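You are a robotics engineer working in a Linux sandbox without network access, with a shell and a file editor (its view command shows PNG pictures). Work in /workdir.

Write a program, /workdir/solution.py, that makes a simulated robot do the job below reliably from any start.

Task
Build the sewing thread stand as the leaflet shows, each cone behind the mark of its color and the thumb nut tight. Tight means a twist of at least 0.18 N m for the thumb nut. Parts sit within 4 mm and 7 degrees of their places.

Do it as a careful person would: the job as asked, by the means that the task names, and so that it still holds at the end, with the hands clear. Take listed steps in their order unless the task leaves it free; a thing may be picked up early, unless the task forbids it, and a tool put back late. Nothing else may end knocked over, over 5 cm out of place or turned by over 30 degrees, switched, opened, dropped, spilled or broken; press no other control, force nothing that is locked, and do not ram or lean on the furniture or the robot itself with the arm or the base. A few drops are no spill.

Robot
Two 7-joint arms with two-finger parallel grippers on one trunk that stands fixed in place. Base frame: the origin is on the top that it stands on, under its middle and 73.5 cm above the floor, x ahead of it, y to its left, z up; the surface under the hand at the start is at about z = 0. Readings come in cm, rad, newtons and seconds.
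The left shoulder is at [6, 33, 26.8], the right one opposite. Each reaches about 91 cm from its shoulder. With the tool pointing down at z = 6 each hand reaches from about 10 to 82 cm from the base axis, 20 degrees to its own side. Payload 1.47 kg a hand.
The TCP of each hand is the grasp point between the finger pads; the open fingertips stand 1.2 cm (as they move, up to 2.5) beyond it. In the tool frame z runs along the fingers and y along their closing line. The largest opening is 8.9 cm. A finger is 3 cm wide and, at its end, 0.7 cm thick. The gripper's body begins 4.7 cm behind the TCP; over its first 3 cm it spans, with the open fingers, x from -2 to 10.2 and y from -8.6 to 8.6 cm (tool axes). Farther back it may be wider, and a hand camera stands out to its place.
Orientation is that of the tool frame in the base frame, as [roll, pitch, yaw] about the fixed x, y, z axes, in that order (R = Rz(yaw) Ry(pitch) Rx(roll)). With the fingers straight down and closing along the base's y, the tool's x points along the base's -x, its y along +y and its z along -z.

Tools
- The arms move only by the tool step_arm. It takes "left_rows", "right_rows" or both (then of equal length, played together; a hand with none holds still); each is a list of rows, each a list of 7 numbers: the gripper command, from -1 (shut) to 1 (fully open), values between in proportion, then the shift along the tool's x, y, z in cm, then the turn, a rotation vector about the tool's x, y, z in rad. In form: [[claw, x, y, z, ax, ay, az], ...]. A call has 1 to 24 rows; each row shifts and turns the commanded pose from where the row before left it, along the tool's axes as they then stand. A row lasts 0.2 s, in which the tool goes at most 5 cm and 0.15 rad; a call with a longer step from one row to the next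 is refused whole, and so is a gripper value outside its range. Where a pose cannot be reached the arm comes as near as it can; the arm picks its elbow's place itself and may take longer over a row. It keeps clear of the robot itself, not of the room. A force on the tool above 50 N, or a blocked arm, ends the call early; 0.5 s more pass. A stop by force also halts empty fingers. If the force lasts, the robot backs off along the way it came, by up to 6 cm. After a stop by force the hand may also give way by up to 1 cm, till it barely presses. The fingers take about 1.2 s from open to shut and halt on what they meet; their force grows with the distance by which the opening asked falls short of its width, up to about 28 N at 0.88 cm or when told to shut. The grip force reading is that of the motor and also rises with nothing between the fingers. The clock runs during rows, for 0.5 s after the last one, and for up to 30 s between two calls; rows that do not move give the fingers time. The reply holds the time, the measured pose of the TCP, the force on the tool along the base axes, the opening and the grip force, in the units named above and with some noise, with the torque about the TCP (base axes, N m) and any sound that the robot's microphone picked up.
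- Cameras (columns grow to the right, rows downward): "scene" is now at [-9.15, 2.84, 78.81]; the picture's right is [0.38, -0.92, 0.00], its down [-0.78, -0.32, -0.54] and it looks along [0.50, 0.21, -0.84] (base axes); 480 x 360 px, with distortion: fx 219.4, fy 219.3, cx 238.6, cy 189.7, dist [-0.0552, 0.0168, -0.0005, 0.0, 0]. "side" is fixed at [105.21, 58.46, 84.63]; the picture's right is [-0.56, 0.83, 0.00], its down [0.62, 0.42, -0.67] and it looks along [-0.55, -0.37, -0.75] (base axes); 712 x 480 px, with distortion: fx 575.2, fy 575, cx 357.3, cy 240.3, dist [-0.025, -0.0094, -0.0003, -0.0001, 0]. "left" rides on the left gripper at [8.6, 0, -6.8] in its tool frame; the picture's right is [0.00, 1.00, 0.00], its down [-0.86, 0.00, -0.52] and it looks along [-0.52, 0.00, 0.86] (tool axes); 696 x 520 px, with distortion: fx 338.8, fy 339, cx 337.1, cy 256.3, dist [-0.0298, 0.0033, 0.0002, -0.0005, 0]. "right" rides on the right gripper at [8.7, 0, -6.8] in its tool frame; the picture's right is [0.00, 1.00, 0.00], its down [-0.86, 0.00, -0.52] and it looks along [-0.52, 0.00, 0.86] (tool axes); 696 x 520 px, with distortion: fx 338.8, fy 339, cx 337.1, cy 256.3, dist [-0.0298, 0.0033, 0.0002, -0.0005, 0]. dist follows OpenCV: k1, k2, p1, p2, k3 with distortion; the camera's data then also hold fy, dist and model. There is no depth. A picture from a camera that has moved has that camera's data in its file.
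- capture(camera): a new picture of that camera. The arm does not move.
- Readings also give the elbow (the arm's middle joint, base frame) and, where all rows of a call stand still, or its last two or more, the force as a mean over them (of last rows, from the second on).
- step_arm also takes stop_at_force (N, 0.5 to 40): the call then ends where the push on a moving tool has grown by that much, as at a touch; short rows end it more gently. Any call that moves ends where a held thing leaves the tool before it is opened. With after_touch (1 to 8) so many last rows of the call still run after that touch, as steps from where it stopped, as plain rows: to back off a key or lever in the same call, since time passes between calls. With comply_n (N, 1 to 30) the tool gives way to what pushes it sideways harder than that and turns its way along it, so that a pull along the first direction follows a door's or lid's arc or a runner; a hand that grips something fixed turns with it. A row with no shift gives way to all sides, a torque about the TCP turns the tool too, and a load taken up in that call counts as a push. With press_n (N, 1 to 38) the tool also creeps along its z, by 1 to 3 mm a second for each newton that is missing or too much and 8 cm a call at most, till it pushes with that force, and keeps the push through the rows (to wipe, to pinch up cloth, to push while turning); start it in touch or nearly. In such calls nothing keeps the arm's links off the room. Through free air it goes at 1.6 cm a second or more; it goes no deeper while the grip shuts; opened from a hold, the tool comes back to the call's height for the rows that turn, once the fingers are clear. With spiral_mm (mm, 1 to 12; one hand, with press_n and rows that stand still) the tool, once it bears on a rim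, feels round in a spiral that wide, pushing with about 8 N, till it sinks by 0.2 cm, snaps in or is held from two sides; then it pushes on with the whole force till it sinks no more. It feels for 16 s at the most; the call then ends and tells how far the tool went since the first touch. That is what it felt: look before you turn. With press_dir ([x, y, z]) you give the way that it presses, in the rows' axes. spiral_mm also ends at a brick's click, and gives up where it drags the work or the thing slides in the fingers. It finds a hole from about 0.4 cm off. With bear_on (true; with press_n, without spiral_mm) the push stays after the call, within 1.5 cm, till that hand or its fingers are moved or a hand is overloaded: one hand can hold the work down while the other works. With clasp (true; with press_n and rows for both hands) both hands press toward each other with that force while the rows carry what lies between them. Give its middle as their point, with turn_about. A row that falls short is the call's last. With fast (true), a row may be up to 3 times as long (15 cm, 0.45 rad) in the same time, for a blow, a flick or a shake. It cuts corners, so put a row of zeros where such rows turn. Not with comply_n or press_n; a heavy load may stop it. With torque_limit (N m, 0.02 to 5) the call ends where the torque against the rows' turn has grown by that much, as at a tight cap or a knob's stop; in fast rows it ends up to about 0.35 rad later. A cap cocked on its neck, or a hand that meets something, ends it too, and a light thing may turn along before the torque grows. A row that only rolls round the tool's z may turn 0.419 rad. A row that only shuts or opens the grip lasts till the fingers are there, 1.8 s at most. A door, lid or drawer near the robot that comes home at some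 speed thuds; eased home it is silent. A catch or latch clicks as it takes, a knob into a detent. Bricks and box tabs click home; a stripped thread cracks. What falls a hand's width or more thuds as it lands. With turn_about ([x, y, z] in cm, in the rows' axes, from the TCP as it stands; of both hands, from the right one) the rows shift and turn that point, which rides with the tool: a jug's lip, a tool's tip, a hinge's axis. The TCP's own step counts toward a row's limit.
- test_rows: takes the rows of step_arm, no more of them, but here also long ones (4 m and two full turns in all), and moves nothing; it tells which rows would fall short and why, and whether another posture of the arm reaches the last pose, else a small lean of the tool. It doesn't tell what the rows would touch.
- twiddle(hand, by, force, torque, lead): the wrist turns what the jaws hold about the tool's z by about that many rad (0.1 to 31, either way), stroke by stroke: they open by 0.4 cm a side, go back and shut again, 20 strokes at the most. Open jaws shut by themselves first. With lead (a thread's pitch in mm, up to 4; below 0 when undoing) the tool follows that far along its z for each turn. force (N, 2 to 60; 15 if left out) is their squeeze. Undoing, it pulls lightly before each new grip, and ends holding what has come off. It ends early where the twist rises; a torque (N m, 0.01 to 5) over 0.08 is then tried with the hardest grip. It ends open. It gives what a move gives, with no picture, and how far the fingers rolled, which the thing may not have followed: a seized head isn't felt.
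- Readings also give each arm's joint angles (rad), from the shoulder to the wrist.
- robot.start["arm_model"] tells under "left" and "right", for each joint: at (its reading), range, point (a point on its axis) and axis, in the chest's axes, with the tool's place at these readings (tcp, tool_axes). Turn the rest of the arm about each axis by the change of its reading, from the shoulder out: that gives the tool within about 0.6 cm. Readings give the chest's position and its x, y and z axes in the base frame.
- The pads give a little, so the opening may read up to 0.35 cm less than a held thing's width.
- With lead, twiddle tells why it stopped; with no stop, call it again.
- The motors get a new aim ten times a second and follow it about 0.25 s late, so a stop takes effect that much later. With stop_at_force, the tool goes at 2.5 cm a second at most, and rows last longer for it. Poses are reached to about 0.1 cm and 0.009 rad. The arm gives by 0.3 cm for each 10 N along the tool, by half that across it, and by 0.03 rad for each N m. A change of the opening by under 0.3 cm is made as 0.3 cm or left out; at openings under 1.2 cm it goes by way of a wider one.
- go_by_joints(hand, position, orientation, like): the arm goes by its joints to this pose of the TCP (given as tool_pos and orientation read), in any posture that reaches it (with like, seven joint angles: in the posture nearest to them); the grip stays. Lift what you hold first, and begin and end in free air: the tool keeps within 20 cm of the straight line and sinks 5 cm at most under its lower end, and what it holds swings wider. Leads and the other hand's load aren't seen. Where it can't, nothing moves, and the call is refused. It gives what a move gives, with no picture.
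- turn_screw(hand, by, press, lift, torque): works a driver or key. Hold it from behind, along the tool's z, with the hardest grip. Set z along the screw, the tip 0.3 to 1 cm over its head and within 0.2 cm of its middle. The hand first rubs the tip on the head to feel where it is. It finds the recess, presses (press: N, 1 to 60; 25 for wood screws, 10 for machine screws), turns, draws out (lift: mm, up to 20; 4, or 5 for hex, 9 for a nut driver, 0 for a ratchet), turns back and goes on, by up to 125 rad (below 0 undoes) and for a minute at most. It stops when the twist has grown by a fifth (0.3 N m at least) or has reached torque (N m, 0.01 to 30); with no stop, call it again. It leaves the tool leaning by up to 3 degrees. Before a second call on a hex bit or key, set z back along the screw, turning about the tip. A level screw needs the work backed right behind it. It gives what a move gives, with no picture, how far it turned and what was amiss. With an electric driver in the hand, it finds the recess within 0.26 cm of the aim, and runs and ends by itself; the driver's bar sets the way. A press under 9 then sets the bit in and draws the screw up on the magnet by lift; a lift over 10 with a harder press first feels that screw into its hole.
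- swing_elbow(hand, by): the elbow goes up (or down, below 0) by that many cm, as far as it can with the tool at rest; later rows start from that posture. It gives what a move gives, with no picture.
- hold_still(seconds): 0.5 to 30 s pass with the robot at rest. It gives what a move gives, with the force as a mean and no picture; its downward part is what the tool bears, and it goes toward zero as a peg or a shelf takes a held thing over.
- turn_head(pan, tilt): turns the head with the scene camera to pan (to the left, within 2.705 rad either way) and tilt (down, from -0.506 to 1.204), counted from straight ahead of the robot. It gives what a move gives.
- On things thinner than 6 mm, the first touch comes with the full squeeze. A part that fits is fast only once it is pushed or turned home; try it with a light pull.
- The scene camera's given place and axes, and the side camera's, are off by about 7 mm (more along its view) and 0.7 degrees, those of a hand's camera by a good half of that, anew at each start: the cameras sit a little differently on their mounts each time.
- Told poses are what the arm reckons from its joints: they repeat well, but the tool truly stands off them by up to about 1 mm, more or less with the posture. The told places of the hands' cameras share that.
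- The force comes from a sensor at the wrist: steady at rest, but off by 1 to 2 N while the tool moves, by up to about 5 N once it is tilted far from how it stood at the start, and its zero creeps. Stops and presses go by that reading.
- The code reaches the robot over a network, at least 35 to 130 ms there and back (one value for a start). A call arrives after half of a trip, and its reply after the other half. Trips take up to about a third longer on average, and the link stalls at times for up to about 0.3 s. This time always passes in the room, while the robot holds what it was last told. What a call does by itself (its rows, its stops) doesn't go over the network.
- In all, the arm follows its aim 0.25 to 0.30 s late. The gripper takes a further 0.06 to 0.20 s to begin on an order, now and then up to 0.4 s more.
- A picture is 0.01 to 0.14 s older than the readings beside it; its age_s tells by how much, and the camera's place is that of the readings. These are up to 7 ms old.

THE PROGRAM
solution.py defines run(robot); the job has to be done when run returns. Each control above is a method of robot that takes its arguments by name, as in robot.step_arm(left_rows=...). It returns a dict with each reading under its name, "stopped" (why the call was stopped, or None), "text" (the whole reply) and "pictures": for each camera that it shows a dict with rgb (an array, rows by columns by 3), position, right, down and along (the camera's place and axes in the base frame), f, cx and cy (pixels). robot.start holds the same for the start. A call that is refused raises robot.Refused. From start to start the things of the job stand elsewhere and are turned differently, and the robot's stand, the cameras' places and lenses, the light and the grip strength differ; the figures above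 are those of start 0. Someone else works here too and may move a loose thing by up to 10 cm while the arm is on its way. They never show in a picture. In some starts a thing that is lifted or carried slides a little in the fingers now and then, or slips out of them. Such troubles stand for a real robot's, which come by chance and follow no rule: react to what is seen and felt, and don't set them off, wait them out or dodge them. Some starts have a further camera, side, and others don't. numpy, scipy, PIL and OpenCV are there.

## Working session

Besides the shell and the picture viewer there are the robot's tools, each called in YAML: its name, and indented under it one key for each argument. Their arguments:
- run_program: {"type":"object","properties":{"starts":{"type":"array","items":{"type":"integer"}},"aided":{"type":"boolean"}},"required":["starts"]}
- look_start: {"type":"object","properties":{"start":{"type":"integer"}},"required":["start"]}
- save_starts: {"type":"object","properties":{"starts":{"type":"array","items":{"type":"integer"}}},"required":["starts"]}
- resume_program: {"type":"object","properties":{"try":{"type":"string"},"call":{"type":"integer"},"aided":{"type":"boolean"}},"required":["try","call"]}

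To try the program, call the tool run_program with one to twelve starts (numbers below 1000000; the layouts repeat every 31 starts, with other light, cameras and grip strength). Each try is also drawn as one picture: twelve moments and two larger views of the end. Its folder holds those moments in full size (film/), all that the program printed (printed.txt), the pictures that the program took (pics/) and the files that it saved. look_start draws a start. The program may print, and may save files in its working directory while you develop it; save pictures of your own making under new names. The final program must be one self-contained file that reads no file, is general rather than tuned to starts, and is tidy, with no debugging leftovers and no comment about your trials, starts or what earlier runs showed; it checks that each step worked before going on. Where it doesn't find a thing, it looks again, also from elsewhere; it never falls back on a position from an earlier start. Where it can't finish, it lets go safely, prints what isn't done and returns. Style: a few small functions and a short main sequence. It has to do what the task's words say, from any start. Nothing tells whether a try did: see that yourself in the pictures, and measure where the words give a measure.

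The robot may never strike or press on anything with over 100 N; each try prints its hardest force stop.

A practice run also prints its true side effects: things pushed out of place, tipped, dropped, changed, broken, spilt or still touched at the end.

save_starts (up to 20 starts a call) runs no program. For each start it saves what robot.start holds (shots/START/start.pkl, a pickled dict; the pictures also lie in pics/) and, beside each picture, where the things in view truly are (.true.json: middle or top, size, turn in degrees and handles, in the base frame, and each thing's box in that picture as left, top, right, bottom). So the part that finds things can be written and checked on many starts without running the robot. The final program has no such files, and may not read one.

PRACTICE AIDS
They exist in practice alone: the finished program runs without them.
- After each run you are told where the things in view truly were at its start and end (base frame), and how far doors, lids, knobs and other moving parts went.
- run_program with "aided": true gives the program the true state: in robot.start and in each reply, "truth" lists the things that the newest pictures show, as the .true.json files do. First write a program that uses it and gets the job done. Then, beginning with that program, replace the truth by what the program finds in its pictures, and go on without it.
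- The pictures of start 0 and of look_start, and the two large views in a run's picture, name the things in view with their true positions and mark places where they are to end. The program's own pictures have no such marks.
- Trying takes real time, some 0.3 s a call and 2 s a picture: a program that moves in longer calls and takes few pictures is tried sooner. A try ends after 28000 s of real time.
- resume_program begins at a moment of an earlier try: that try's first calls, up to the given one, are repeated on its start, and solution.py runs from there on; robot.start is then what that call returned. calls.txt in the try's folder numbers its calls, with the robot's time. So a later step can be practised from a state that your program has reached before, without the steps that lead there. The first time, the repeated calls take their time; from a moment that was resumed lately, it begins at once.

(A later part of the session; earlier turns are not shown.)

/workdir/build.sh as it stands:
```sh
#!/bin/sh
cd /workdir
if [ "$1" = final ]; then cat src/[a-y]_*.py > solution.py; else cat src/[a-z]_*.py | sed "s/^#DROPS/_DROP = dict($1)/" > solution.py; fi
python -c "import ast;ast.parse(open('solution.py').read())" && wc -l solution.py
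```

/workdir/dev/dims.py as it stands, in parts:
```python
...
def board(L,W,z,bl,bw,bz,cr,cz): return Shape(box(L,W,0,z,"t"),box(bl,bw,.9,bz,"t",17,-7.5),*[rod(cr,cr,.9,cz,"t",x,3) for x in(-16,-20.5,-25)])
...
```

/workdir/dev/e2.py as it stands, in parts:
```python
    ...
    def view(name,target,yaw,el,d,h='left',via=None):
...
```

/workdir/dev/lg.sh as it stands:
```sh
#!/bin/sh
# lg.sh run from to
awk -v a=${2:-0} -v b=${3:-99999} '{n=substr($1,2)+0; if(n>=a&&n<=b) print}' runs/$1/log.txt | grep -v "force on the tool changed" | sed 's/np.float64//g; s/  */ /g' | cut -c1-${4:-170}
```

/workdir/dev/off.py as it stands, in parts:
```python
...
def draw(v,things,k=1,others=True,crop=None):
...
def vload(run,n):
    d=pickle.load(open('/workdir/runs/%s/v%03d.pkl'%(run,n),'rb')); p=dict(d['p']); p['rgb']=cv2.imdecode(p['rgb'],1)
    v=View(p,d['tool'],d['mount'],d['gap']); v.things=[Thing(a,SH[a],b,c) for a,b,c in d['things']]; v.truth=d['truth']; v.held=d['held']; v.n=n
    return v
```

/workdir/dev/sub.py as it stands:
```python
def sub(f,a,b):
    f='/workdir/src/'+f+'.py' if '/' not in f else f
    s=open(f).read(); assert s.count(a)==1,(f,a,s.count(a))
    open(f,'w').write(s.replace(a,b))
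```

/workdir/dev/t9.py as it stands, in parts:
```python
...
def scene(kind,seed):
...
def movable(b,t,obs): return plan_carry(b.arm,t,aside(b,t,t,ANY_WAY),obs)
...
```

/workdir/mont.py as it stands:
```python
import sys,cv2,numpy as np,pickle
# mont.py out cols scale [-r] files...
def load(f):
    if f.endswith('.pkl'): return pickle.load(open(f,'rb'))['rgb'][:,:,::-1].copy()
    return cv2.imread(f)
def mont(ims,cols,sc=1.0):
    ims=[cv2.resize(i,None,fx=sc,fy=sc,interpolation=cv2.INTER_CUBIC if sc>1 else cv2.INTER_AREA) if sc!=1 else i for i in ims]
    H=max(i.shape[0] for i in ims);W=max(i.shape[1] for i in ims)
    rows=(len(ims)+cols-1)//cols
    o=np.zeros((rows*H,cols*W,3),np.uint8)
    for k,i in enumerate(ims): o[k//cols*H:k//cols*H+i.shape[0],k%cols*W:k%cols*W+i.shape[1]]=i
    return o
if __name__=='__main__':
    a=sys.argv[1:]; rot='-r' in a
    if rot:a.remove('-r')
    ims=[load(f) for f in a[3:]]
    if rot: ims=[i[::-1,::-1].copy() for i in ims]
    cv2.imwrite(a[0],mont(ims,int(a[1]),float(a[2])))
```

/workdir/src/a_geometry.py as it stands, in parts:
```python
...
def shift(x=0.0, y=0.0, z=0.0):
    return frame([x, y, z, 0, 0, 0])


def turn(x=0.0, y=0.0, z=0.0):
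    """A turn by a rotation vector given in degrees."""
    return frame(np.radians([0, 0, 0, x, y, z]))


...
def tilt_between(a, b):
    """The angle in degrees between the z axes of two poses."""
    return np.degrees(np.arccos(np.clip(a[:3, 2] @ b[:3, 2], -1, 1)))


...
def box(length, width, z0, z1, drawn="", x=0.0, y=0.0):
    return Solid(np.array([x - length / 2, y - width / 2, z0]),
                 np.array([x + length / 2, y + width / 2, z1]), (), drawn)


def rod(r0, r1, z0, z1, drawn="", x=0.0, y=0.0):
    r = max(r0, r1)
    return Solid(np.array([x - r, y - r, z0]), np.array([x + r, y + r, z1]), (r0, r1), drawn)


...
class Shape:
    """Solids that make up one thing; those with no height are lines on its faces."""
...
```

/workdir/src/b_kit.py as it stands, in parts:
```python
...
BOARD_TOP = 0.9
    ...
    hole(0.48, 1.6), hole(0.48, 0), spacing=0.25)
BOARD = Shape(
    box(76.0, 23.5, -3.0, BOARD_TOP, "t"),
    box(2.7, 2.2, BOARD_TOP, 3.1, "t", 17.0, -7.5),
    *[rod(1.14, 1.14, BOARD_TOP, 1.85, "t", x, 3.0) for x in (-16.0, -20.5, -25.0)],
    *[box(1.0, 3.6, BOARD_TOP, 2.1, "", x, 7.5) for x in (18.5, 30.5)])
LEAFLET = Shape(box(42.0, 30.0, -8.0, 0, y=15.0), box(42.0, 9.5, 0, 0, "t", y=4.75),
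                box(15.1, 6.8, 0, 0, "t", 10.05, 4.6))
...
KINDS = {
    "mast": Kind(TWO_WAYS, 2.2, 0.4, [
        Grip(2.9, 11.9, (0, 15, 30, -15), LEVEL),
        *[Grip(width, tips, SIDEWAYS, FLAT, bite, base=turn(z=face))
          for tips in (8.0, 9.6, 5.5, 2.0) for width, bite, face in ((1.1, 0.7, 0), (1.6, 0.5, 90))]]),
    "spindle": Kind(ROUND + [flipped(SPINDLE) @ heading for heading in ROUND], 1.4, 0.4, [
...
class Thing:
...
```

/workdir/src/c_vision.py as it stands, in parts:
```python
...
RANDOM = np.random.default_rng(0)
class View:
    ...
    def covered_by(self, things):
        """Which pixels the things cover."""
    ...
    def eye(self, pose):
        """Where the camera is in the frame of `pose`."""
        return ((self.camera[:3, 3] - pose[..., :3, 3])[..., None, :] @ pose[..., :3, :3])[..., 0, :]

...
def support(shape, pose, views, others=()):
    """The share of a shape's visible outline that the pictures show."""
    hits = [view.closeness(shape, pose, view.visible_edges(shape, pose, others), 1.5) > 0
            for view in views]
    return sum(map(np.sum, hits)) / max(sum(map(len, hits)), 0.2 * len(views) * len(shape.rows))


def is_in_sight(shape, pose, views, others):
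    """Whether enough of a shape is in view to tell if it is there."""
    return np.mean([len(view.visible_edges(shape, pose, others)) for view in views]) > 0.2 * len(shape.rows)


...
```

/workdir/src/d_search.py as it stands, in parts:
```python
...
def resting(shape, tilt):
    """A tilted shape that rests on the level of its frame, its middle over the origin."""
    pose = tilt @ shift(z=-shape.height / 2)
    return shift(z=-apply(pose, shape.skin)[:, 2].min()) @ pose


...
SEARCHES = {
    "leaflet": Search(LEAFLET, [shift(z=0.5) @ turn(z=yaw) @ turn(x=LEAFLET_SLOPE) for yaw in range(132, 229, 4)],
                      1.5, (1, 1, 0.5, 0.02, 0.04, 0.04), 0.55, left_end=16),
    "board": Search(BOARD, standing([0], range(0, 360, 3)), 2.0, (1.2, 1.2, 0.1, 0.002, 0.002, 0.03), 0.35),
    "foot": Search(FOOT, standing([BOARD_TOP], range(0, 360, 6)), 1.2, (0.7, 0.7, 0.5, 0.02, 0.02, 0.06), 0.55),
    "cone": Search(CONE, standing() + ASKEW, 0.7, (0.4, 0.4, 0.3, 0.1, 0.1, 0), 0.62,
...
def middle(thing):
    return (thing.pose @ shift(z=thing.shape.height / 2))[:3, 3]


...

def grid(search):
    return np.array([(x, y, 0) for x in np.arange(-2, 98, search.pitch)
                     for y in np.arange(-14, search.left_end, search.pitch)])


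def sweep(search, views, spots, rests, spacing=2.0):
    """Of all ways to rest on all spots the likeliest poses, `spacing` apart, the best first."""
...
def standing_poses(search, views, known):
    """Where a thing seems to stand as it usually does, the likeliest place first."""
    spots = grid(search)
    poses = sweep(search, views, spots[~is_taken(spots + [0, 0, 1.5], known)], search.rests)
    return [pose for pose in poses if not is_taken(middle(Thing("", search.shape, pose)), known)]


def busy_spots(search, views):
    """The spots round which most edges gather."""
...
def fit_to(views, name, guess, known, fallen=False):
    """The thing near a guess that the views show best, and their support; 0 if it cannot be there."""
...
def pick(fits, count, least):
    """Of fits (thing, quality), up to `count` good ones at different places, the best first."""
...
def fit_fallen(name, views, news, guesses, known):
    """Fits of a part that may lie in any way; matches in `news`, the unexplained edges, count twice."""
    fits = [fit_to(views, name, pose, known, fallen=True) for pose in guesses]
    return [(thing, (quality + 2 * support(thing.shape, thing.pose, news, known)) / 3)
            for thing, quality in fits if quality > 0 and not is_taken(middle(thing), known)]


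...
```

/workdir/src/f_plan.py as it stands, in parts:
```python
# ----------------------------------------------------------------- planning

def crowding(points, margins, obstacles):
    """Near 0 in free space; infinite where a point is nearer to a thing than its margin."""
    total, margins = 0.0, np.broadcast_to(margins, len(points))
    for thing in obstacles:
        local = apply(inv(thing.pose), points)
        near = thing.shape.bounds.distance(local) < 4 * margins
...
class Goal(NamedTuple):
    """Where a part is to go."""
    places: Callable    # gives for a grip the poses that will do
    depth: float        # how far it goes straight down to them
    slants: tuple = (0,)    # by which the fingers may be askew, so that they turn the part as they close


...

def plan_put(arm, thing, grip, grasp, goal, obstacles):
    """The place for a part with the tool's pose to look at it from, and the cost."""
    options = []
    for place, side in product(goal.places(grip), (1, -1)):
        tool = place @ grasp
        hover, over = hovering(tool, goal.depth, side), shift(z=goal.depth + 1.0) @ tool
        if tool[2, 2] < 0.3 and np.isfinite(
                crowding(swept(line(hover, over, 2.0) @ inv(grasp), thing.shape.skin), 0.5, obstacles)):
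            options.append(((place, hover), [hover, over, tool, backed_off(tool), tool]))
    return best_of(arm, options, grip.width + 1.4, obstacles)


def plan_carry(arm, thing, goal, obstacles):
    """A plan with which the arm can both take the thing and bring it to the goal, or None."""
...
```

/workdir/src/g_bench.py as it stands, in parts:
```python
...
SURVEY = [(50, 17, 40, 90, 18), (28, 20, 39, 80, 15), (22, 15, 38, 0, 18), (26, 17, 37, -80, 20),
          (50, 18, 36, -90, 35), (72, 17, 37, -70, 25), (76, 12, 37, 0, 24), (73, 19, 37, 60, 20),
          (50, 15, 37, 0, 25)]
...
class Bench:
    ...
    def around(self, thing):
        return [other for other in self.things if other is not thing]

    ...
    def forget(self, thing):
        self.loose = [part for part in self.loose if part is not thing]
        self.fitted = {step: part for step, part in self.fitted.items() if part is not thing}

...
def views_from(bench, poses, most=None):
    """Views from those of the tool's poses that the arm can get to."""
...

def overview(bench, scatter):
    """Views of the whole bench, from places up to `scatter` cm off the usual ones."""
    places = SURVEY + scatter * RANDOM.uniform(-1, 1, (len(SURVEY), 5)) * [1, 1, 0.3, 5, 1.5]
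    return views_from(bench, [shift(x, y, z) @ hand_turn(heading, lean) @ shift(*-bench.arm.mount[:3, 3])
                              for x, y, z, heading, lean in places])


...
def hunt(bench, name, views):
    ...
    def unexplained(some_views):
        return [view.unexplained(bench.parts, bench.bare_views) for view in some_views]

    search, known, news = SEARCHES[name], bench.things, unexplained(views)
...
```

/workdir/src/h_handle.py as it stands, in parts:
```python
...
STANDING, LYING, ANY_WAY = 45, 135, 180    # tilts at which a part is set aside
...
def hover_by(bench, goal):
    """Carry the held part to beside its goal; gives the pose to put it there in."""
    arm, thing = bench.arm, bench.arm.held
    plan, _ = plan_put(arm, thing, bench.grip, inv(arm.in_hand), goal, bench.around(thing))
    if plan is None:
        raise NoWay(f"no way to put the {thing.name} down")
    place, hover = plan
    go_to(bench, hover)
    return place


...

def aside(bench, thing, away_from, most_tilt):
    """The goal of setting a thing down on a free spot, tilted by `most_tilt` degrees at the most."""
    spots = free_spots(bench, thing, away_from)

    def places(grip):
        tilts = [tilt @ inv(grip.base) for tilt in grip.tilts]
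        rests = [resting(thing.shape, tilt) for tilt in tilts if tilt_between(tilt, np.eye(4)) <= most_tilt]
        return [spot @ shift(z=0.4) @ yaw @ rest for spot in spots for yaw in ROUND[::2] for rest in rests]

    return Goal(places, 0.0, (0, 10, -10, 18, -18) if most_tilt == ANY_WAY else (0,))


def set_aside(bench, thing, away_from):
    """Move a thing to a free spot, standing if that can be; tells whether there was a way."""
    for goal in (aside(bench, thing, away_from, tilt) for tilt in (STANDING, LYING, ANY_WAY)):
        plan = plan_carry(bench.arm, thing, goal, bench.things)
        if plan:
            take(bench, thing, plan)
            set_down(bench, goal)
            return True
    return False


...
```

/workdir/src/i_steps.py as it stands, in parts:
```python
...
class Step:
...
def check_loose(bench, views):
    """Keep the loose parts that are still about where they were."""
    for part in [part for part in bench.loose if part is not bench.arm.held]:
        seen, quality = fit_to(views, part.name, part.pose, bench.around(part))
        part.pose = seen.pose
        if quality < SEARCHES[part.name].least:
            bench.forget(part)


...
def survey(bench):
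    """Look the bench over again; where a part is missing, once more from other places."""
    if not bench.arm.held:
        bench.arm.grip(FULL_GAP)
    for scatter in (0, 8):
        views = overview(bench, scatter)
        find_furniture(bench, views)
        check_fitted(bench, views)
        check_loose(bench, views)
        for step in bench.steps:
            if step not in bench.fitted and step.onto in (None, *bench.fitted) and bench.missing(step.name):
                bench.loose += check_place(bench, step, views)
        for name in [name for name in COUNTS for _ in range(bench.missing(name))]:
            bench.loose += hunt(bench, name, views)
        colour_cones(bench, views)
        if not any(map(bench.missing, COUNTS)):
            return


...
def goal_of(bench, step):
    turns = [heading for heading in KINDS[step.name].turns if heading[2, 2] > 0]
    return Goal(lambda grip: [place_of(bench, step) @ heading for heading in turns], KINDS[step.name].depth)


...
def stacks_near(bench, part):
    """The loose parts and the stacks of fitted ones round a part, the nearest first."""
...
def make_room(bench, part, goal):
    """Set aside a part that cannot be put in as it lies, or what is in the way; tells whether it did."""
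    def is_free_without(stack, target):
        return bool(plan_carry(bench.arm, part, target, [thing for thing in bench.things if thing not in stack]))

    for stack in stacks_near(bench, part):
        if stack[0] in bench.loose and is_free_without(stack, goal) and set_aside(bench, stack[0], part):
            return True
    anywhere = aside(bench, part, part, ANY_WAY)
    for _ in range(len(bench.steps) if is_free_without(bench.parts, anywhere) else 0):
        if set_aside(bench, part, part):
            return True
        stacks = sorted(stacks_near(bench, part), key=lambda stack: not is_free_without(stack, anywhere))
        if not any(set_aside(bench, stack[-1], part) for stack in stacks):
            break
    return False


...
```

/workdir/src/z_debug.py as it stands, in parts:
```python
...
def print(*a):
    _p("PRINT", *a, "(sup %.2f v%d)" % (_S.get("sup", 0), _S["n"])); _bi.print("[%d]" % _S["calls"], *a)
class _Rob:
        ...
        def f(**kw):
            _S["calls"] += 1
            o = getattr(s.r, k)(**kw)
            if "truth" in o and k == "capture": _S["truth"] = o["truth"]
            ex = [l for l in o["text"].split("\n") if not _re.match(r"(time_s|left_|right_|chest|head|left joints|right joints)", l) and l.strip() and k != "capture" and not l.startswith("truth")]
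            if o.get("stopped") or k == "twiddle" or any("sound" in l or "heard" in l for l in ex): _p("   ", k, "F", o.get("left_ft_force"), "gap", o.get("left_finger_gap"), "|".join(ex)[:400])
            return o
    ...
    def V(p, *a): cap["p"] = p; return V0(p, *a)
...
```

View /workdir/runs/017_start48/film/11_2136s.png

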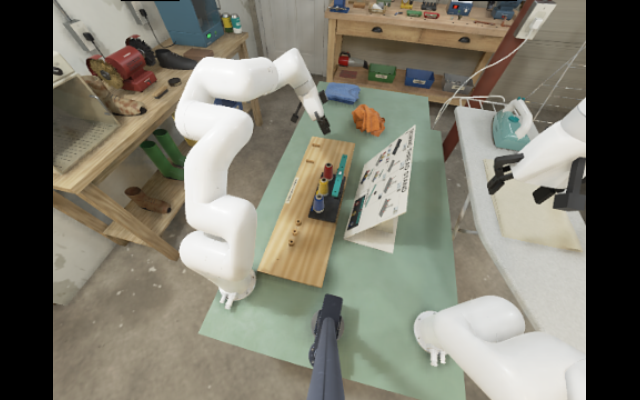

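```bash
cd /workdir && dev/lg.sh 017_start40 520 760 190 | grep -v -E 'find (leaflet|board)|centre|slow|place |fallen'; echo; dev/lg.sh 017_start44 395 560 190 | grep -v -E 'find (leaflet|board)|centre|slow|place |fallen'
```

```text
[524 1057s] sight v103 nut sup 0.82 moved [ 0.12 -0.83 0.33 0.26 0.11 -0. ] err(mm) [ 0.5 -0.6 1.6] tilt 4.9/0
[527 1063s] sight v104 nut sup 0.92 moved [-0.3 0.61 -0.08 -0.03 0. 0. ] err(mm) [0.2 0. 1.5] tilt 4.9/0
[529 1066s] taken gap 2.69
[531 1071s] step_arm F [-0.9, 0.3, -0.9] gap 0.0 heard: thud|stopped in row 13 (left hand): the held thing left the tool; the commanded pose is now the measured one
[531 1074s] PRINT Setback: the nut slipped out. (sup 0.92 v104)
[560 1113s] foot v105 True sup 0.87 moved [ 0.17 -0.08 -0.09 0.03 -0.02 0.11] 
[560 1113s] loose v105 missing ['nut']
[574 1164s] HUNT nut v105 [([31.0, 0.7, 0.9], '')]
[574 1164s] no plan nut [30.99 0.71 0.88] depth 0.5
[574 1164s] no plan nut [30.99 0.71 0.88] depth 0.0
[574 1164s] TAKE left nut [30.98 0.66 1.68] grip 2 open 4.8 hand 48 tilt 176 lean -128 head -92
[580 1184s] sight v117 nut sup 0.71 moved [-0.12 0.08 0.59 0. 0.07 0. ] 
[583 1190s] sight v118 nut sup 0.69 moved [ 0.9 0.35 -0.49 -0.01 0. -0. ] 
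[585 1193s] taken gap 2.81
[585 1193s] PRINT Setback: no way to put the nut down. (sup 0.69 v118)
[590 1203s] TEST DROP nut [30.96 0.69 3.08]
[591 1205s] PRINT Setback: the nut slipped out. (sup 0.69 v118)
[624 1265s] foot v119 True sup 0.88 moved [-0.1 -0.03 0.3 0. -0.02 0.03] err(mm) [-1. 0.9 0.2] tilt 0.2/0
[624 1265s] loose v119 missing ['nut']
[638 1314s] HUNT nut v119 [([31.0, 0.7, 0.9], 'err(mm) [-0.3 0.9 1. ] tilt 175.4/180')]
[638 1314s] no plan nut [30.97 0.69 0.9 ] depth 0.5
[638 1314s] no plan nut [30.97 0.69 0.9 ] depth 0.0
[638 1314s] TAKE left nut [30.99 0.63 1.7 ] grip 2 open 4.8 hand 53 tilt 175 lean -122 head -84
[644 1338s] sight v131 nut sup 0.70 moved [ 0.4 -0.17 0.28 -0.08 0.04 -0. ] err(mm) [-0.7 1. 0.8] tilt 175.3/180
[647 1344s] sight v132 nut sup 0.66 moved [-0.07 0.54 -0.21 -0.04 0.06 -0. ] err(mm) [-0.4 1.4 1. ] tilt 175.2/180
[649 1347s] taken gap 2.76
[653 1359s] PUT nut [20.79 7.52 2.64] tilt 90 hand 32
[655 1365s] lower 0.21 F [-0.9, -0.3, -0.4] gap 2.76
[657 1371s] PRINT Setback: the nut could not be taken as it lay, so room was made. (sup 0.66 v132)
[686 1410s] foot v133 True sup 0.86 moved [ 0.3 0.1 0.03 0.01 0.01 -0.04] err(mm) [-0.7 1. 0.2] tilt 0.2/0
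[686 1410s] loose v133 n[21, 8, 2] missing []
[686 1410s] TAKE left nut [20.85 7.6 2.49] grip 1 open 4.8 hand 3 tilt 93 lean 90 head 90
[691 1432s] sight v142 nut sup 0.73 moved [ 0.79 0.32 0.09 0.01 -0.49 0. ] err(mm) [0.1 1.1 0.7] tilt 92.4/90
[694 1438s] sight v143 nut sup 0.82 moved [-0.14 0.06 0.12 0.02 -0.08 -0. ] err(mm) [0.1 1.2 0.9] tilt 92.3/90
[696 1441s] taken gap 2.71
[700 1463s] PUT nut [50.96 6.23 17.3 ] tilt 0 hand 90
[702 1464s] grip v144 sup 0.88 moved [ 0.17 -0.04 0.11 0.01 -0.05 0. ] err(mm) [-0.5 1.1 1. ] tilt 0.0/2
[702 1464s] sight v144 guide sup 0.97 moved [-0.65 1.17 -0.25 0.01 0.14 0.02] err(mm) [0. 1.3 1. ] tilt 0.7/0
[707 1473s] lower 0.01 F [-2.6, 2.2, 0.1] gap 2.69
[708 1474s] lower 0.07 F [-2.4, 1.7, 0.0] gap 2.69
[712 1480s] sight v145 nut sup 0.77 moved [-0.05 -0.57 -0.49 0.06 0.59 -0. ] err(mm) [0.6 0.8 0.3] tilt 0.5/0
[717 1487s] sight v146 nut sup 0.93 moved [ 0.56 -0.16 0.3 0.1 -0.02 -0. ] err(mm) [0.2 0.4 0.6] tilt 0.2/0
[720 1494s] sight v147 nut sup 0.81 moved [ 0.14 -0.13 0.16 0.02 -0.11 -0. ] err(mm) [0.1 0.3 0.7] tilt 0.1/0
[722 1495s] twiddle F [-1.3, 0.6, -1.0] gap 4.12 fingers rolled: 17.628|strokes: 7
[723 1558s] twiddle F [-1.3, 0.8, -0.7] gap 4.12 fingers rolled: 15.882|strokes: 6
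[724 1622s] twiddle F [-1.3, 0.7, -0.8] gap 4.16 fingers rolled: 4.608|strokes: 4|stopped: the twist at the wrist rose to the torque asked for
[732 1671s] sight v148 nut sup 0.82 moved [-0.3 -0.64 -8.04 0.59 -0.16 0. ] err(mm) [-0.5 -0.2 -0.3] tilt 0.7/0
[741 1684s] foot v150 True sup 0.86 moved [-0.65 0.11 0.03 0.01 -0.01 0.06] err(mm) [-1.4 1.1 0.2] tilt 0.2/0
[741 1684s] PRINT The thread stand is built and its thumb nut is tight. (sup 0.81 v152)
[741 1684s] END cpu 464 mem 461

[397 740s] foot v64 True sup 0.90 moved [-0.12 -0.02 -0.03 0.03 0.02 -0.03] 
[397 740s] loose v64 missing ['nut']
[411 791s] HUNT nut v64 [([33.0, 0.7, 0.8], '')]
[411 791s] no plan nut [33.02 0.72 0.83] depth 0.5
[411 791s] no plan nut [33.02 0.72 0.83] depth 0.0
[411 791s] TAKE left nut [33.01 0.71 1.63] grip 2 open 4.8 hand 51 tilt 179 lean -128 head -79
[417 811s] sight v76 nut sup 0.79 moved [-0.78 0.35 0.14 -0.01 0.07 0. ] 
[420 817s] sight v77 nut sup 0.51 moved [ 1.25 0.39 0.06 -0.01 0.01 0. ] 
[422 820s] taken gap 2.72
[422 820s] PRINT Setback: no way to put the nut down. (sup 0.51 v77)
[427 831s] lower 0.00 F [-1.1, -0.5, -2.1] gap 2.72
[458 878s] foot v78 True sup 0.91 moved [ 0.02 -0.02 0.33 0.03 -0.01 -0.01] err(mm) [-0.9 0.6 0. ] tilt 0.3/0
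[458 878s] loose v78 n[33, 1, 1] missing []
[458 878s] no plan nut [33.01 0.67 0.94] depth 0.5
[458 878s] no plan nut [33.01 0.67 0.94] depth 0.0
[458 878s] TAKE left nut [32.99 0.64 1.74] grip 2 open 4.8 hand 57 tilt 177 lean -122 head -67
[463 910s] sight v87 nut sup 0.62 moved [-1.28 -1.8 0. 0.07 0.13 -0. ] err(mm) [0.6 1.3 1.5] tilt 177.2/180
[466 915s] sight v88 nut sup 0.54 moved [-0.67 0.63 0.34 0.02 0.11 -0. ] err(mm) [-0.1 1.8 1.2] tilt 177.3/180
[468 919s] taken gap 2.75
[471 932s] PUT nut [21.18 6.23 2.64] tilt 90 hand 32
[473 938s] lower 0.19 F [-1.2, 0.4, 1.2] gap 2.75
[475 944s] PRINT Setback: the nut could not be taken as it lay, so room was made. (sup 0.54 v88)
[504 982s] foot v89 True sup 0.89 moved [-0.19 -0.07 0.09 0.03 0.01 -0.03] err(mm) [-1.1 0.5 0.1] tilt 0.3/0
[504 982s] loose v89 n[21, 7, 2] missing []
[504 982s] TAKE left nut [21.42 6.58 2.51] grip 1 open 4.8 hand 2 tilt 92 lean 90 head 93
[509 1006s] sight v98 nut sup 0.68 moved [ 0.76 -1.12 0.27 -0.03 -0.59 -0. ] err(mm) [-0.1 0. 1.1] tilt 91.8/90
[512 1012s] sight v99 nut sup 0.81 moved [-0.21 -0.3 -0.02 0.06 -0.05 -0. ] err(mm) [0.2 0. 1.3] tilt 91.8/90
[514 1015s] taken gap 2.72
[519 1040s] PUT nut [51.4 5.45 17.3 ] tilt 0 hand 90
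[521 1041s] grip v100 sup 0.86 moved [ 0.21 -0.13 0.12 0. -0.07 0.01] err(mm) [ 0.6 1.6 -1.4] tilt 0.2/2
[521 1041s] sight v100 guide sup 0.87 moved [ 0.9 2.58 -0.91 -0.18 -0.49 -0.05] err(mm) [0.8 2.4 0.1] tilt 1.3/0
[524 1048s] lower -0.17 F [-1.1, -1.2, -2.7] gap 2.72
[525 1050s] lower -0.07 F [-1.1, -1.0, -2.4] gap 2.72
[529 1056s] sight v101 nut sup 0.87 moved [ 0.4 -0.7 -0. 0.81 0.83 0. ] err(mm) [ 0.8 1.9 -0.6] tilt 0.8/0
[534 1063s] sight v102 nut sup 0.91 moved [ 1.84 -0.55 0.07 0.17 -0.06 -0. ] err(mm) [-0.1 0.3 -0.6] tilt 0.1/0
[537 1069s] sight v103 nut sup 0.87 moved [-0.33 -0.12 0.56 0.01 -0.18 -0. ] err(mm) [-0.1 0.7 -0. ] tilt 0.2/0
[539 1070s] twiddle F [-0.9, -0.1, -0.5] gap 4.2 fingers rolled: 17.453|strokes: 7
[540 1135s] twiddle F [-1.6, 0.0, -0.3] gap 4.2 fingers rolled: 15.708|strokes: 6
[541 1198s] twiddle F [-1.0, -0.2, -0.2] gap 4.24 fingers rolled: 5.061|strokes: 4|stopped: the twist at the wrist rose to the torque asked for
[549 1249s] sight v104 nut sup 0.88 moved [-0.32 0.18 -6.62 0.31 -0.19 0. ] err(mm) [ 0.1 -0. 0.4] tilt 0.4/0
[558 1261s] foot v106 True sup 0.87 moved [0. 0.7 0.14 0.02 0. 0.03] err(mm) [-1.1 1.2 0.3] tilt 0.3/0
[558 1261s] PRINT The thread stand is built and its thumb nut is tight. (sup 0.82 v108)
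[558 1261s] END cpu 251 mem 460
```

```bash
cd /workdir && cp -r src src_017 && cat dev/sub.py && cat > /tmp/p1.py <<'EOF'
exec(open('/workdir/dev/sub.py').read())
sub('b_kit','''BOARD = Shape(
    box(76.0, 23.5, -3.0, BOARD_TOP, "t"),
    box(2.7, 2.2, BOARD_TOP, 3.1, "t", 17.0, -7.5),
    *[rod(1.14, 1.14, BOARD_TOP, 1.85, "t", x, 3.0) for x in (-16.0, -20.5, -25.0)],
    *[box(1.0, 3.6, BOARD_TOP, 2.1, "", x, 7.5) for x in (18.5, 30.5)])
''','''CUPS = Shape(
    box(2.7, 2.2, BOARD_TOP, 3.1, "t", 17.0, -7.5),
    *[rod(1.14, 1.14, BOARD_TOP, 1.85, "t", x, 3.0) for x in (-16.0, -20.5, -25.0)],
    *[box(1.0, 3.6, BOARD_TOP, 2.1, "", x, 7.5) for x in (18.5, 30.5)])
BOARD = Shape(box(76.0, 23.5, -3.0, BOARD_TOP, "t"), *CUPS.solids)
''')
sub('g_bench','''        return [view.unexplained(bench.parts, bench.bare_views) for view in some_views]
''','''        cups = Thing("cups", CUPS, bench.board.pose)
        return [view.unexplained([cups, *bench.parts], bench.bare_views) for view in some_views]
''')
sub('d_search','''def grid(search):
    return np.array([(x, y, 0) for x in np.arange(-2, 98, search.pitch)
                     for y in np.arange(-14, search.left_end, search.pitch)])
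''','''def grid(search, right_end=-40):
    return np.array([(x, y, 0) for x in np.arange(-2, 98, search.pitch)
                     for y in np.arange(right_end, search.left_end, search.pitch)])
''')
sub('d_search','''    spots = grid(search)
    poses = sweep(search, views, spots[~is''','''    spots = grid(search, -14)
    poses = sweep(search, views, spots[~is''')
sub('f_plan','''def plan_put(arm, thing, grip, grasp, goal, obstacles):
    """The place for a part with the tool's pose to look at it from, and the cost."""
    options = []
    for place, side in product(goal.places(grip), (1, -1)):
        tool = place @ grasp
''','''def plan_put(arm, thing, grip, grasp, goal, obstacles, leeway=0.0):
    """The place for a part with the tool's pose to look at it from, and the cost."""
    options = []
    for place, side in product(goal.places(grip), (1, -1)):
        tool = shift(z=leeway) @ place @ grasp
''')
sub('h_handle','''goal, bench.around(thing))
    if plan is None:''','''goal, bench.around(thing), leeway=0.2)
    if plan is None:''')
sub('h_handle','''def aside(bench, thing, away_from, most_tilt):''','''def aside(bench, thing, away_from, most_tilt, slants=STRAIGHT):''')
sub('h_handle','''Goal(places, 0.0, (0, 10, -10, 18, -18) if most_tilt == ANY_WAY else (0,))''','''Goal(places, 0.0, slants)''')
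sub('h_handle','''def set_aside(bench, thing, away_from):''','''def set_aside(bench, thing, away_from, slants=STRAIGHT):''')
sub('h_handle','''(aside(bench, thing, away_from, tilt) for''','''(aside(bench, thing, away_from, tilt, slants) for''')
sub('f_plan','''    slants: tuple = (0,)    # by which the fingers may be askew, so that they turn the part as they close
''','''    slants: tuple = STRAIGHT
''')
sub('f_plan','''# ----------------------------------------------------------------- planning

''','''# ----------------------------------------------------------------- planning

# By how many degrees the fingers may be askew, so that they turn the part as they close.
STRAIGHT, SLANTED = (0,), (10, -10, 18, -18)


''')
sub('i_steps','''    anywhere = aside(bench, part, part, ANY_WAY)
    for _ in range(len(bench.steps) if is_free_without(bench.parts, anywhere) else 0):
        if set_aside(bench, part, part):
            return True
        stacks = sorted(stacks_near(bench, part), key=lambda stack: not is_free_without(stack, anywhere))
        if not any(set_aside(bench, stack[-1], part) for stack in stacks):
            break
    return False
''','''    for slants in (STRAIGHT, SLANTED):
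        anywhere = aside(bench, part, part, ANY_WAY, slants)
        for _ in range(len(bench.steps) if is_free_without(bench.parts, anywhere) else 0):
            if set_aside(bench, part, part, slants):
                return True
            stacks = sorted(stacks_near(bench, part), key=lambda stack: not is_free_without(stack, anywhere))
            if not any(set_aside(bench, stack[-1], part) for stack in stacks):
                break
    return False
''')
sub('g_bench','''def overview(bench, scatter):
    """Views of the whole bench, from places up to `scatter` cm off the usual ones."""
    places = SURVEY + scatter * RANDOM.uniform(-1, 1, (len(SURVEY), 5)) * [1, 1, 0.3, 5, 1.5]
    return views_from(bench, [shift(x, y, z) @''','''def overview(bench, scatter, rightward=0):
    """Views of the whole bench, from places up to `scatter` cm off the usual ones."""
    places = SURVEY + scatter * RANDOM.uniform(-1, 1, (len(SURVEY), 5)) * [1, 1, 0.3, 5, 1.5]
    return views_from(bench, [shift(x, y - rightward, z + rightward / 4) @''')
sub('i_steps','''    for scatter in (0, 8):
        views = overview(bench, scatter)
''','''    for scatter, rightward in ((0, 0), (8, 0), (4, 24)):
        views = overview(bench, scatter, rightward)
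''')
sub('i_steps','''    for part in [part for part in bench.loose if part is not bench.arm.held]:
        seen, quality''','''    for part in [part for part in bench.loose if part is not bench.arm.held and is_in_sight(part.shape, part.pose, views, [])]:
        seen, quality''')
EOF
python /tmp/p1.py && cat > dev/t16.py <<'EOF'
# stage 1 of the hunt on logged views: run:firstview:name
exec(open('/workdir/dev/off.py').read())
for run,n0,name in [(a,int(b),c) for a,b,c in (x.split(':') for x in sys.argv[1:])]:
    B=[vload(run,n) for n in range(1,10)]; ref=vload(run,16); V=[vload(run,n) for n in range(n0,n0+9)]
    for b in B: b.mount=ref.mount; b.contrast[b.covered_by([t for t in ref.things if t.name in KINDS])]=0
    known=[t for t in V[0].things if t.name!=name]; parts=[t for t in known if t.name in KINDS]
    cups=Thing('cups',CUPS,[t for t in known if t.name=='board'][0].pose)
    t0=time.time(); news=[v.unexplained([cups]+parts,B) for v in V]; s=SEARCHES[name]; t1=time.time()
    G=standing_poses(s,V,known)[:3]; t2=time.time(); G+=sweep(s,news,busy_spots(s,news),s.fallen)[:12]; t3=time.time()
    F=fit_fallen(name,V,news,G,known); print(run,name,len(s.fallen),'times',np.diff([t0,t1,t2,t3,time.time()]))
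    for t,q in sorted(F,key=lambda f:-f[1])[:6]: print('  ',middle(t),'tilt %.0f q %.2f sup %.2f'%(tilt_between(t.pose,np.eye(4)),q,support(t.shape,t.pose,V,known)))
    print('  true',{(tuple(x['centre']),x['tilt']) for v in V for x in v.truth if {'cone':'mini'}.get(name,name) in x['name']})
    best=pick(F,1,0); ims=[]
    for v in news:
        im=draw(v,best); im[v.edge]=(0,0,255); ims.append(im)
    cv2.imwrite('pics/h_%s.png'%run,np.vstack([np.hstack(ims[i:i+3]) for i in (0,3,6)]))
EOF
OMP_NUM_THREADS=1 python dev/t16.py 017_start43:104:nut 017_start48:90:nut 017_start44:64:nut
```

```text
def sub(f,a,b):
    f='/workdir/src/'+f+'.py' if '/' not in f else f
    s=open(f).read(); assert s.count(a)==1,(f,a,s.count(a))
    open(f,'w').write(s.replace(a,b))
017_start43 nut 315 times [ 0.33  3.18 15.5   4.44]
   [ 27.09 -17.02   0.93] tilt 178 q 0.69 sup 0.70
   [ 26.95 -15.62   2.25] tilt 131 q 0.59 sup 0.59
   [ 27.04 -16.52   1.33] tilt 153 q 0.54 sup 0.56
   [ 27.04 -16.61   1.28] tilt 43 q 0.53 sup 0.55
   [ 26.87 -15.16   2.94] tilt 176 q 0.52 sup 0.52
   [ 27.05 -16.57   1.27] tilt 39 q 0.51 sup 0.53
  true {((27.0, -17.1, 0.8), 180)}
017_start48 nut 315 times [ 0.32  3.04 15.86  5.25]
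   [7.5  0.17 1.06] tilt 5 q 0.58 sup 0.59
   [ 7.25 -0.01  0.84] tilt 2 q 0.52 sup 0.51
   [7.54 0.27 1.47] tilt 155 q 0.51 sup 0.53
   [7.84 0.55 2.26] tilt 160 q 0.48 sup 0.51
   [7.35 0.09 1.21] tilt 161 q 0.47 sup 0.51
   [8.31 0.95 3.1 ] tilt 169 q 0.47 sup 0.50
  true {((7.3, 0.1, 0.8), 0)}
017_start44 nut 315 times [ 0.32  3.05 16.2   5.94]
   [33.    0.68  0.91] tilt 177 q 0.64 sup 0.70
   [33.01  0.71  0.96] tilt 179 q 0.64 sup 0.70
   [32.93  0.72  0.97] tilt 10 q 0.56 sup 0.56
   [33.01  0.68  1.2 ] tilt 160 q 0.47 sup 0.52
   [33.02  0.72  1.29] tilt 155 q 0.40 sup 0.42
   [33.07  0.53  1.2 ] tilt 30 q 0.39 sup 0.34
  true set()
```

```bash
cd /workdir && cat dev/t9.py && cat > /tmp/p2.py <<'EOF'
exec(open('/workdir/dev/sub.py').read())
sub('i_steps','''    for part in [part for part in bench.loose if part is not bench.arm.held and is_in_sight(part.shape, part.pose, views, [])]:
        seen, quality = fit_to(views, part.name, part.pose, bench.around(part))
        part.pose = seen.pose
        if quality < SEARCHES[part.name].least:
            bench.forget(part)
''','''    for part in list(bench.loose):
        showing = [view for view in views if is_in_sight(part.shape, part.pose, [view], [])]
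        if showing and part is not bench.arm.held:
            seen, quality = fit_to(showing, part.name, part.pose, bench.around(part))
            part.pose = seen.pose
            if quality < SEARCHES[part.name].least:
                bench.forget(part)
''')
EOF
python /tmp/p2.py; grep -n "showing" src/i_steps.py
```

```text
# Monte Carlo: fallen parts round the stand -> is there a plan?
import sys; ARG=sys.argv[1:]; exec(open('/workdir/dev/t3.py').read().split("if __name__")[0])
LIES={'cone':[(0,0),(95,0),(95,0),(95,0),(180,0)],'holder':[(0,0),(114,0),(114,0),(180,0)],'spindle':[(90,0)],'nut':[(0,0),(90,0),(180,0)],'guide':[(0,0),(0,90)],'mast':[(87,0),(87,90)]}
def scene(kind,seed):
    rng=np.random.default_rng(seed); s=int(rng.integers(31)); W,A,_,F=world(s)
    b=Bench.__new__(Bench); b.arm=A; g=lambda n:[t for t in W if t.name==n]
    b.fixed=g('table')+g('pillar')+g('trunk'); b.leaflet,b.board,b.foot=g('leaflet')[0],g('board')[0],g('foot')[0]
    b.loose=[t for t in W if t.name in KINDS]; b.fitted={}; b.steps=leaflet_steps(('blue','yellow','red'))
    step=rng.choice([x for x in b.steps if x.name==kind])
    for x in b.steps:
        t=[p for p in b.loose if x.takes(p)][0]
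        if x is step: break
        t.pose=place_of(b,x); b.loose.remove(t); b.fitted[x]=t
    for _ in range(999):
        p=F@shift(rng.uniform(-17,17),rng.uniform(-14,8)); tilt,roll=LIES[kind][rng.integers(len(LIES[kind]))]
        on=lambda o:o.shape.solids[0].distance(apply(inv(o.pose),np.array([[*p[:2,3],o.pose[2,3]+.3]])))[0]<0
        z=2.3 if on(b.foot) else .9 if on(b.board) else 0
        t.pose=shift(*p[:2,3],z)@turn(z=rng.uniform(0,360))@resting(t.shape,turn(y=tilt)@(turn(x=roll) if kind=='guide' else turn(z=roll)))
        if np.isfinite(crowding(apply(shift(z=.12)@t.pose,t.shape.skin),.03,b.around(t))) and all(t.shape.distance(apply(inv(t.pose)@o.pose,o.shape.skin)).min()>-.05 for o in b.parts if o is not t): break
    return b,step,t,s,tilt
def movable(b,t,obs): return plan_carry(b.arm,t,aside(b,t,t,ANY_WAY),obs)
if __name__=='__main__':
  kind=ARG[0]; cnt={}
  if ARG[2:]: _c=crowding; crowding=lambda p,m,o:_c(p,np.multiply(m,.6),o)
  for seed in range(int(ARG[1])):
    b,step,t,s,tilt=scene(kind,seed); t0=time.time()
    if plan_carry(b.arm,t,goal_of(b,step),b.things): r='direct'
    elif movable(b,t,b.things): r='aside'
    else:
        r='NONE'
        for label,names in (('cones',['cone']),('holders',['cone','holder']),('spindles',['cone','holder','spindle']),('mast',['mast','guide']),('all',list(KINDS))):
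            if movable(b,t,[o for o in b.things if o.name not in names]): r=label; break
        print(seed,'lay',s,step,'tilt',tilt,(inv(b.foot.pose)@[*middle(t),1])[:3].round(1),'axis',(inv(b.foot.pose)@t.pose)[:3,2].round(1),r,'%.0fs'%(time.time()-t0),flush=True)
    cnt[r]=cnt.get(r,0)+1
  print(kind,cnt)
83:        showing = [view for view in views if is_in_sight(part.shape, part.pose, [view], [])]
84:        if showing and part is not bench.arm.held:
85:            seen, quality = fit_to(showing, part.name, part.pose, bench.around(part))
```

```bash
cd /workdir && cat > dev/t17.py <<'EOF'
# nuts far out: is there a plan?
import sys; ARG=sys.argv[1:]; sys.argv=sys.argv[:1]; exec(open('/workdir/dev/t9.py').read().split("if __name__=='__main__':\n  kind")[0])
b,step,t,s,tilt=scene('nut',0)
for x,y,tl in [(27,-17,180),(27,-17,0),(7.3,.1,0),(10,0,0),(12,-5,180),(12,10,0),(10,20,180),(15,33,0),(80,-10,0),(85,10,180),(50,34,180),(20,-25,180),(50,-22,0)]:
    t.pose=shift(x,y,0)@resting(t.shape,turn(y=tl)); t0=time.time()
    r='direct' if plan_carry(b.arm,t,goal_of(b,step),b.things) else 'aside' if movable(b,t,b.things) else 'NONE'
    print(x,y,tl,r,'%.0fs'%(time.time()-t0),flush=True)
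EOF
OMP_NUM_THREADS=1 python dev/t17.py
```

```text
27 -17 180 NONE 1s
27 -17 0 NONE 1s
7.3 0.1 0 NONE 1s
10 0 0 direct 4s
12 -5 180 aside 10s
12 10 0 direct 6s
10 20 180 aside 13s
15 33 0 NONE 0s
80 -10 0 NONE 15s
85 10 180 NONE 1s
50 34 180 aside 14s
20 -25 180 aside 17s
50 -22 0 NONE 1s
```

```bash
cd /workdir && ./build.sh && grep -n "_DROP = " solution.py; rm -rf runs/011_* runs/012_*
```

```text
1834 solution.py
1804:_DROP = {}
1805:_DROP = dict()
```

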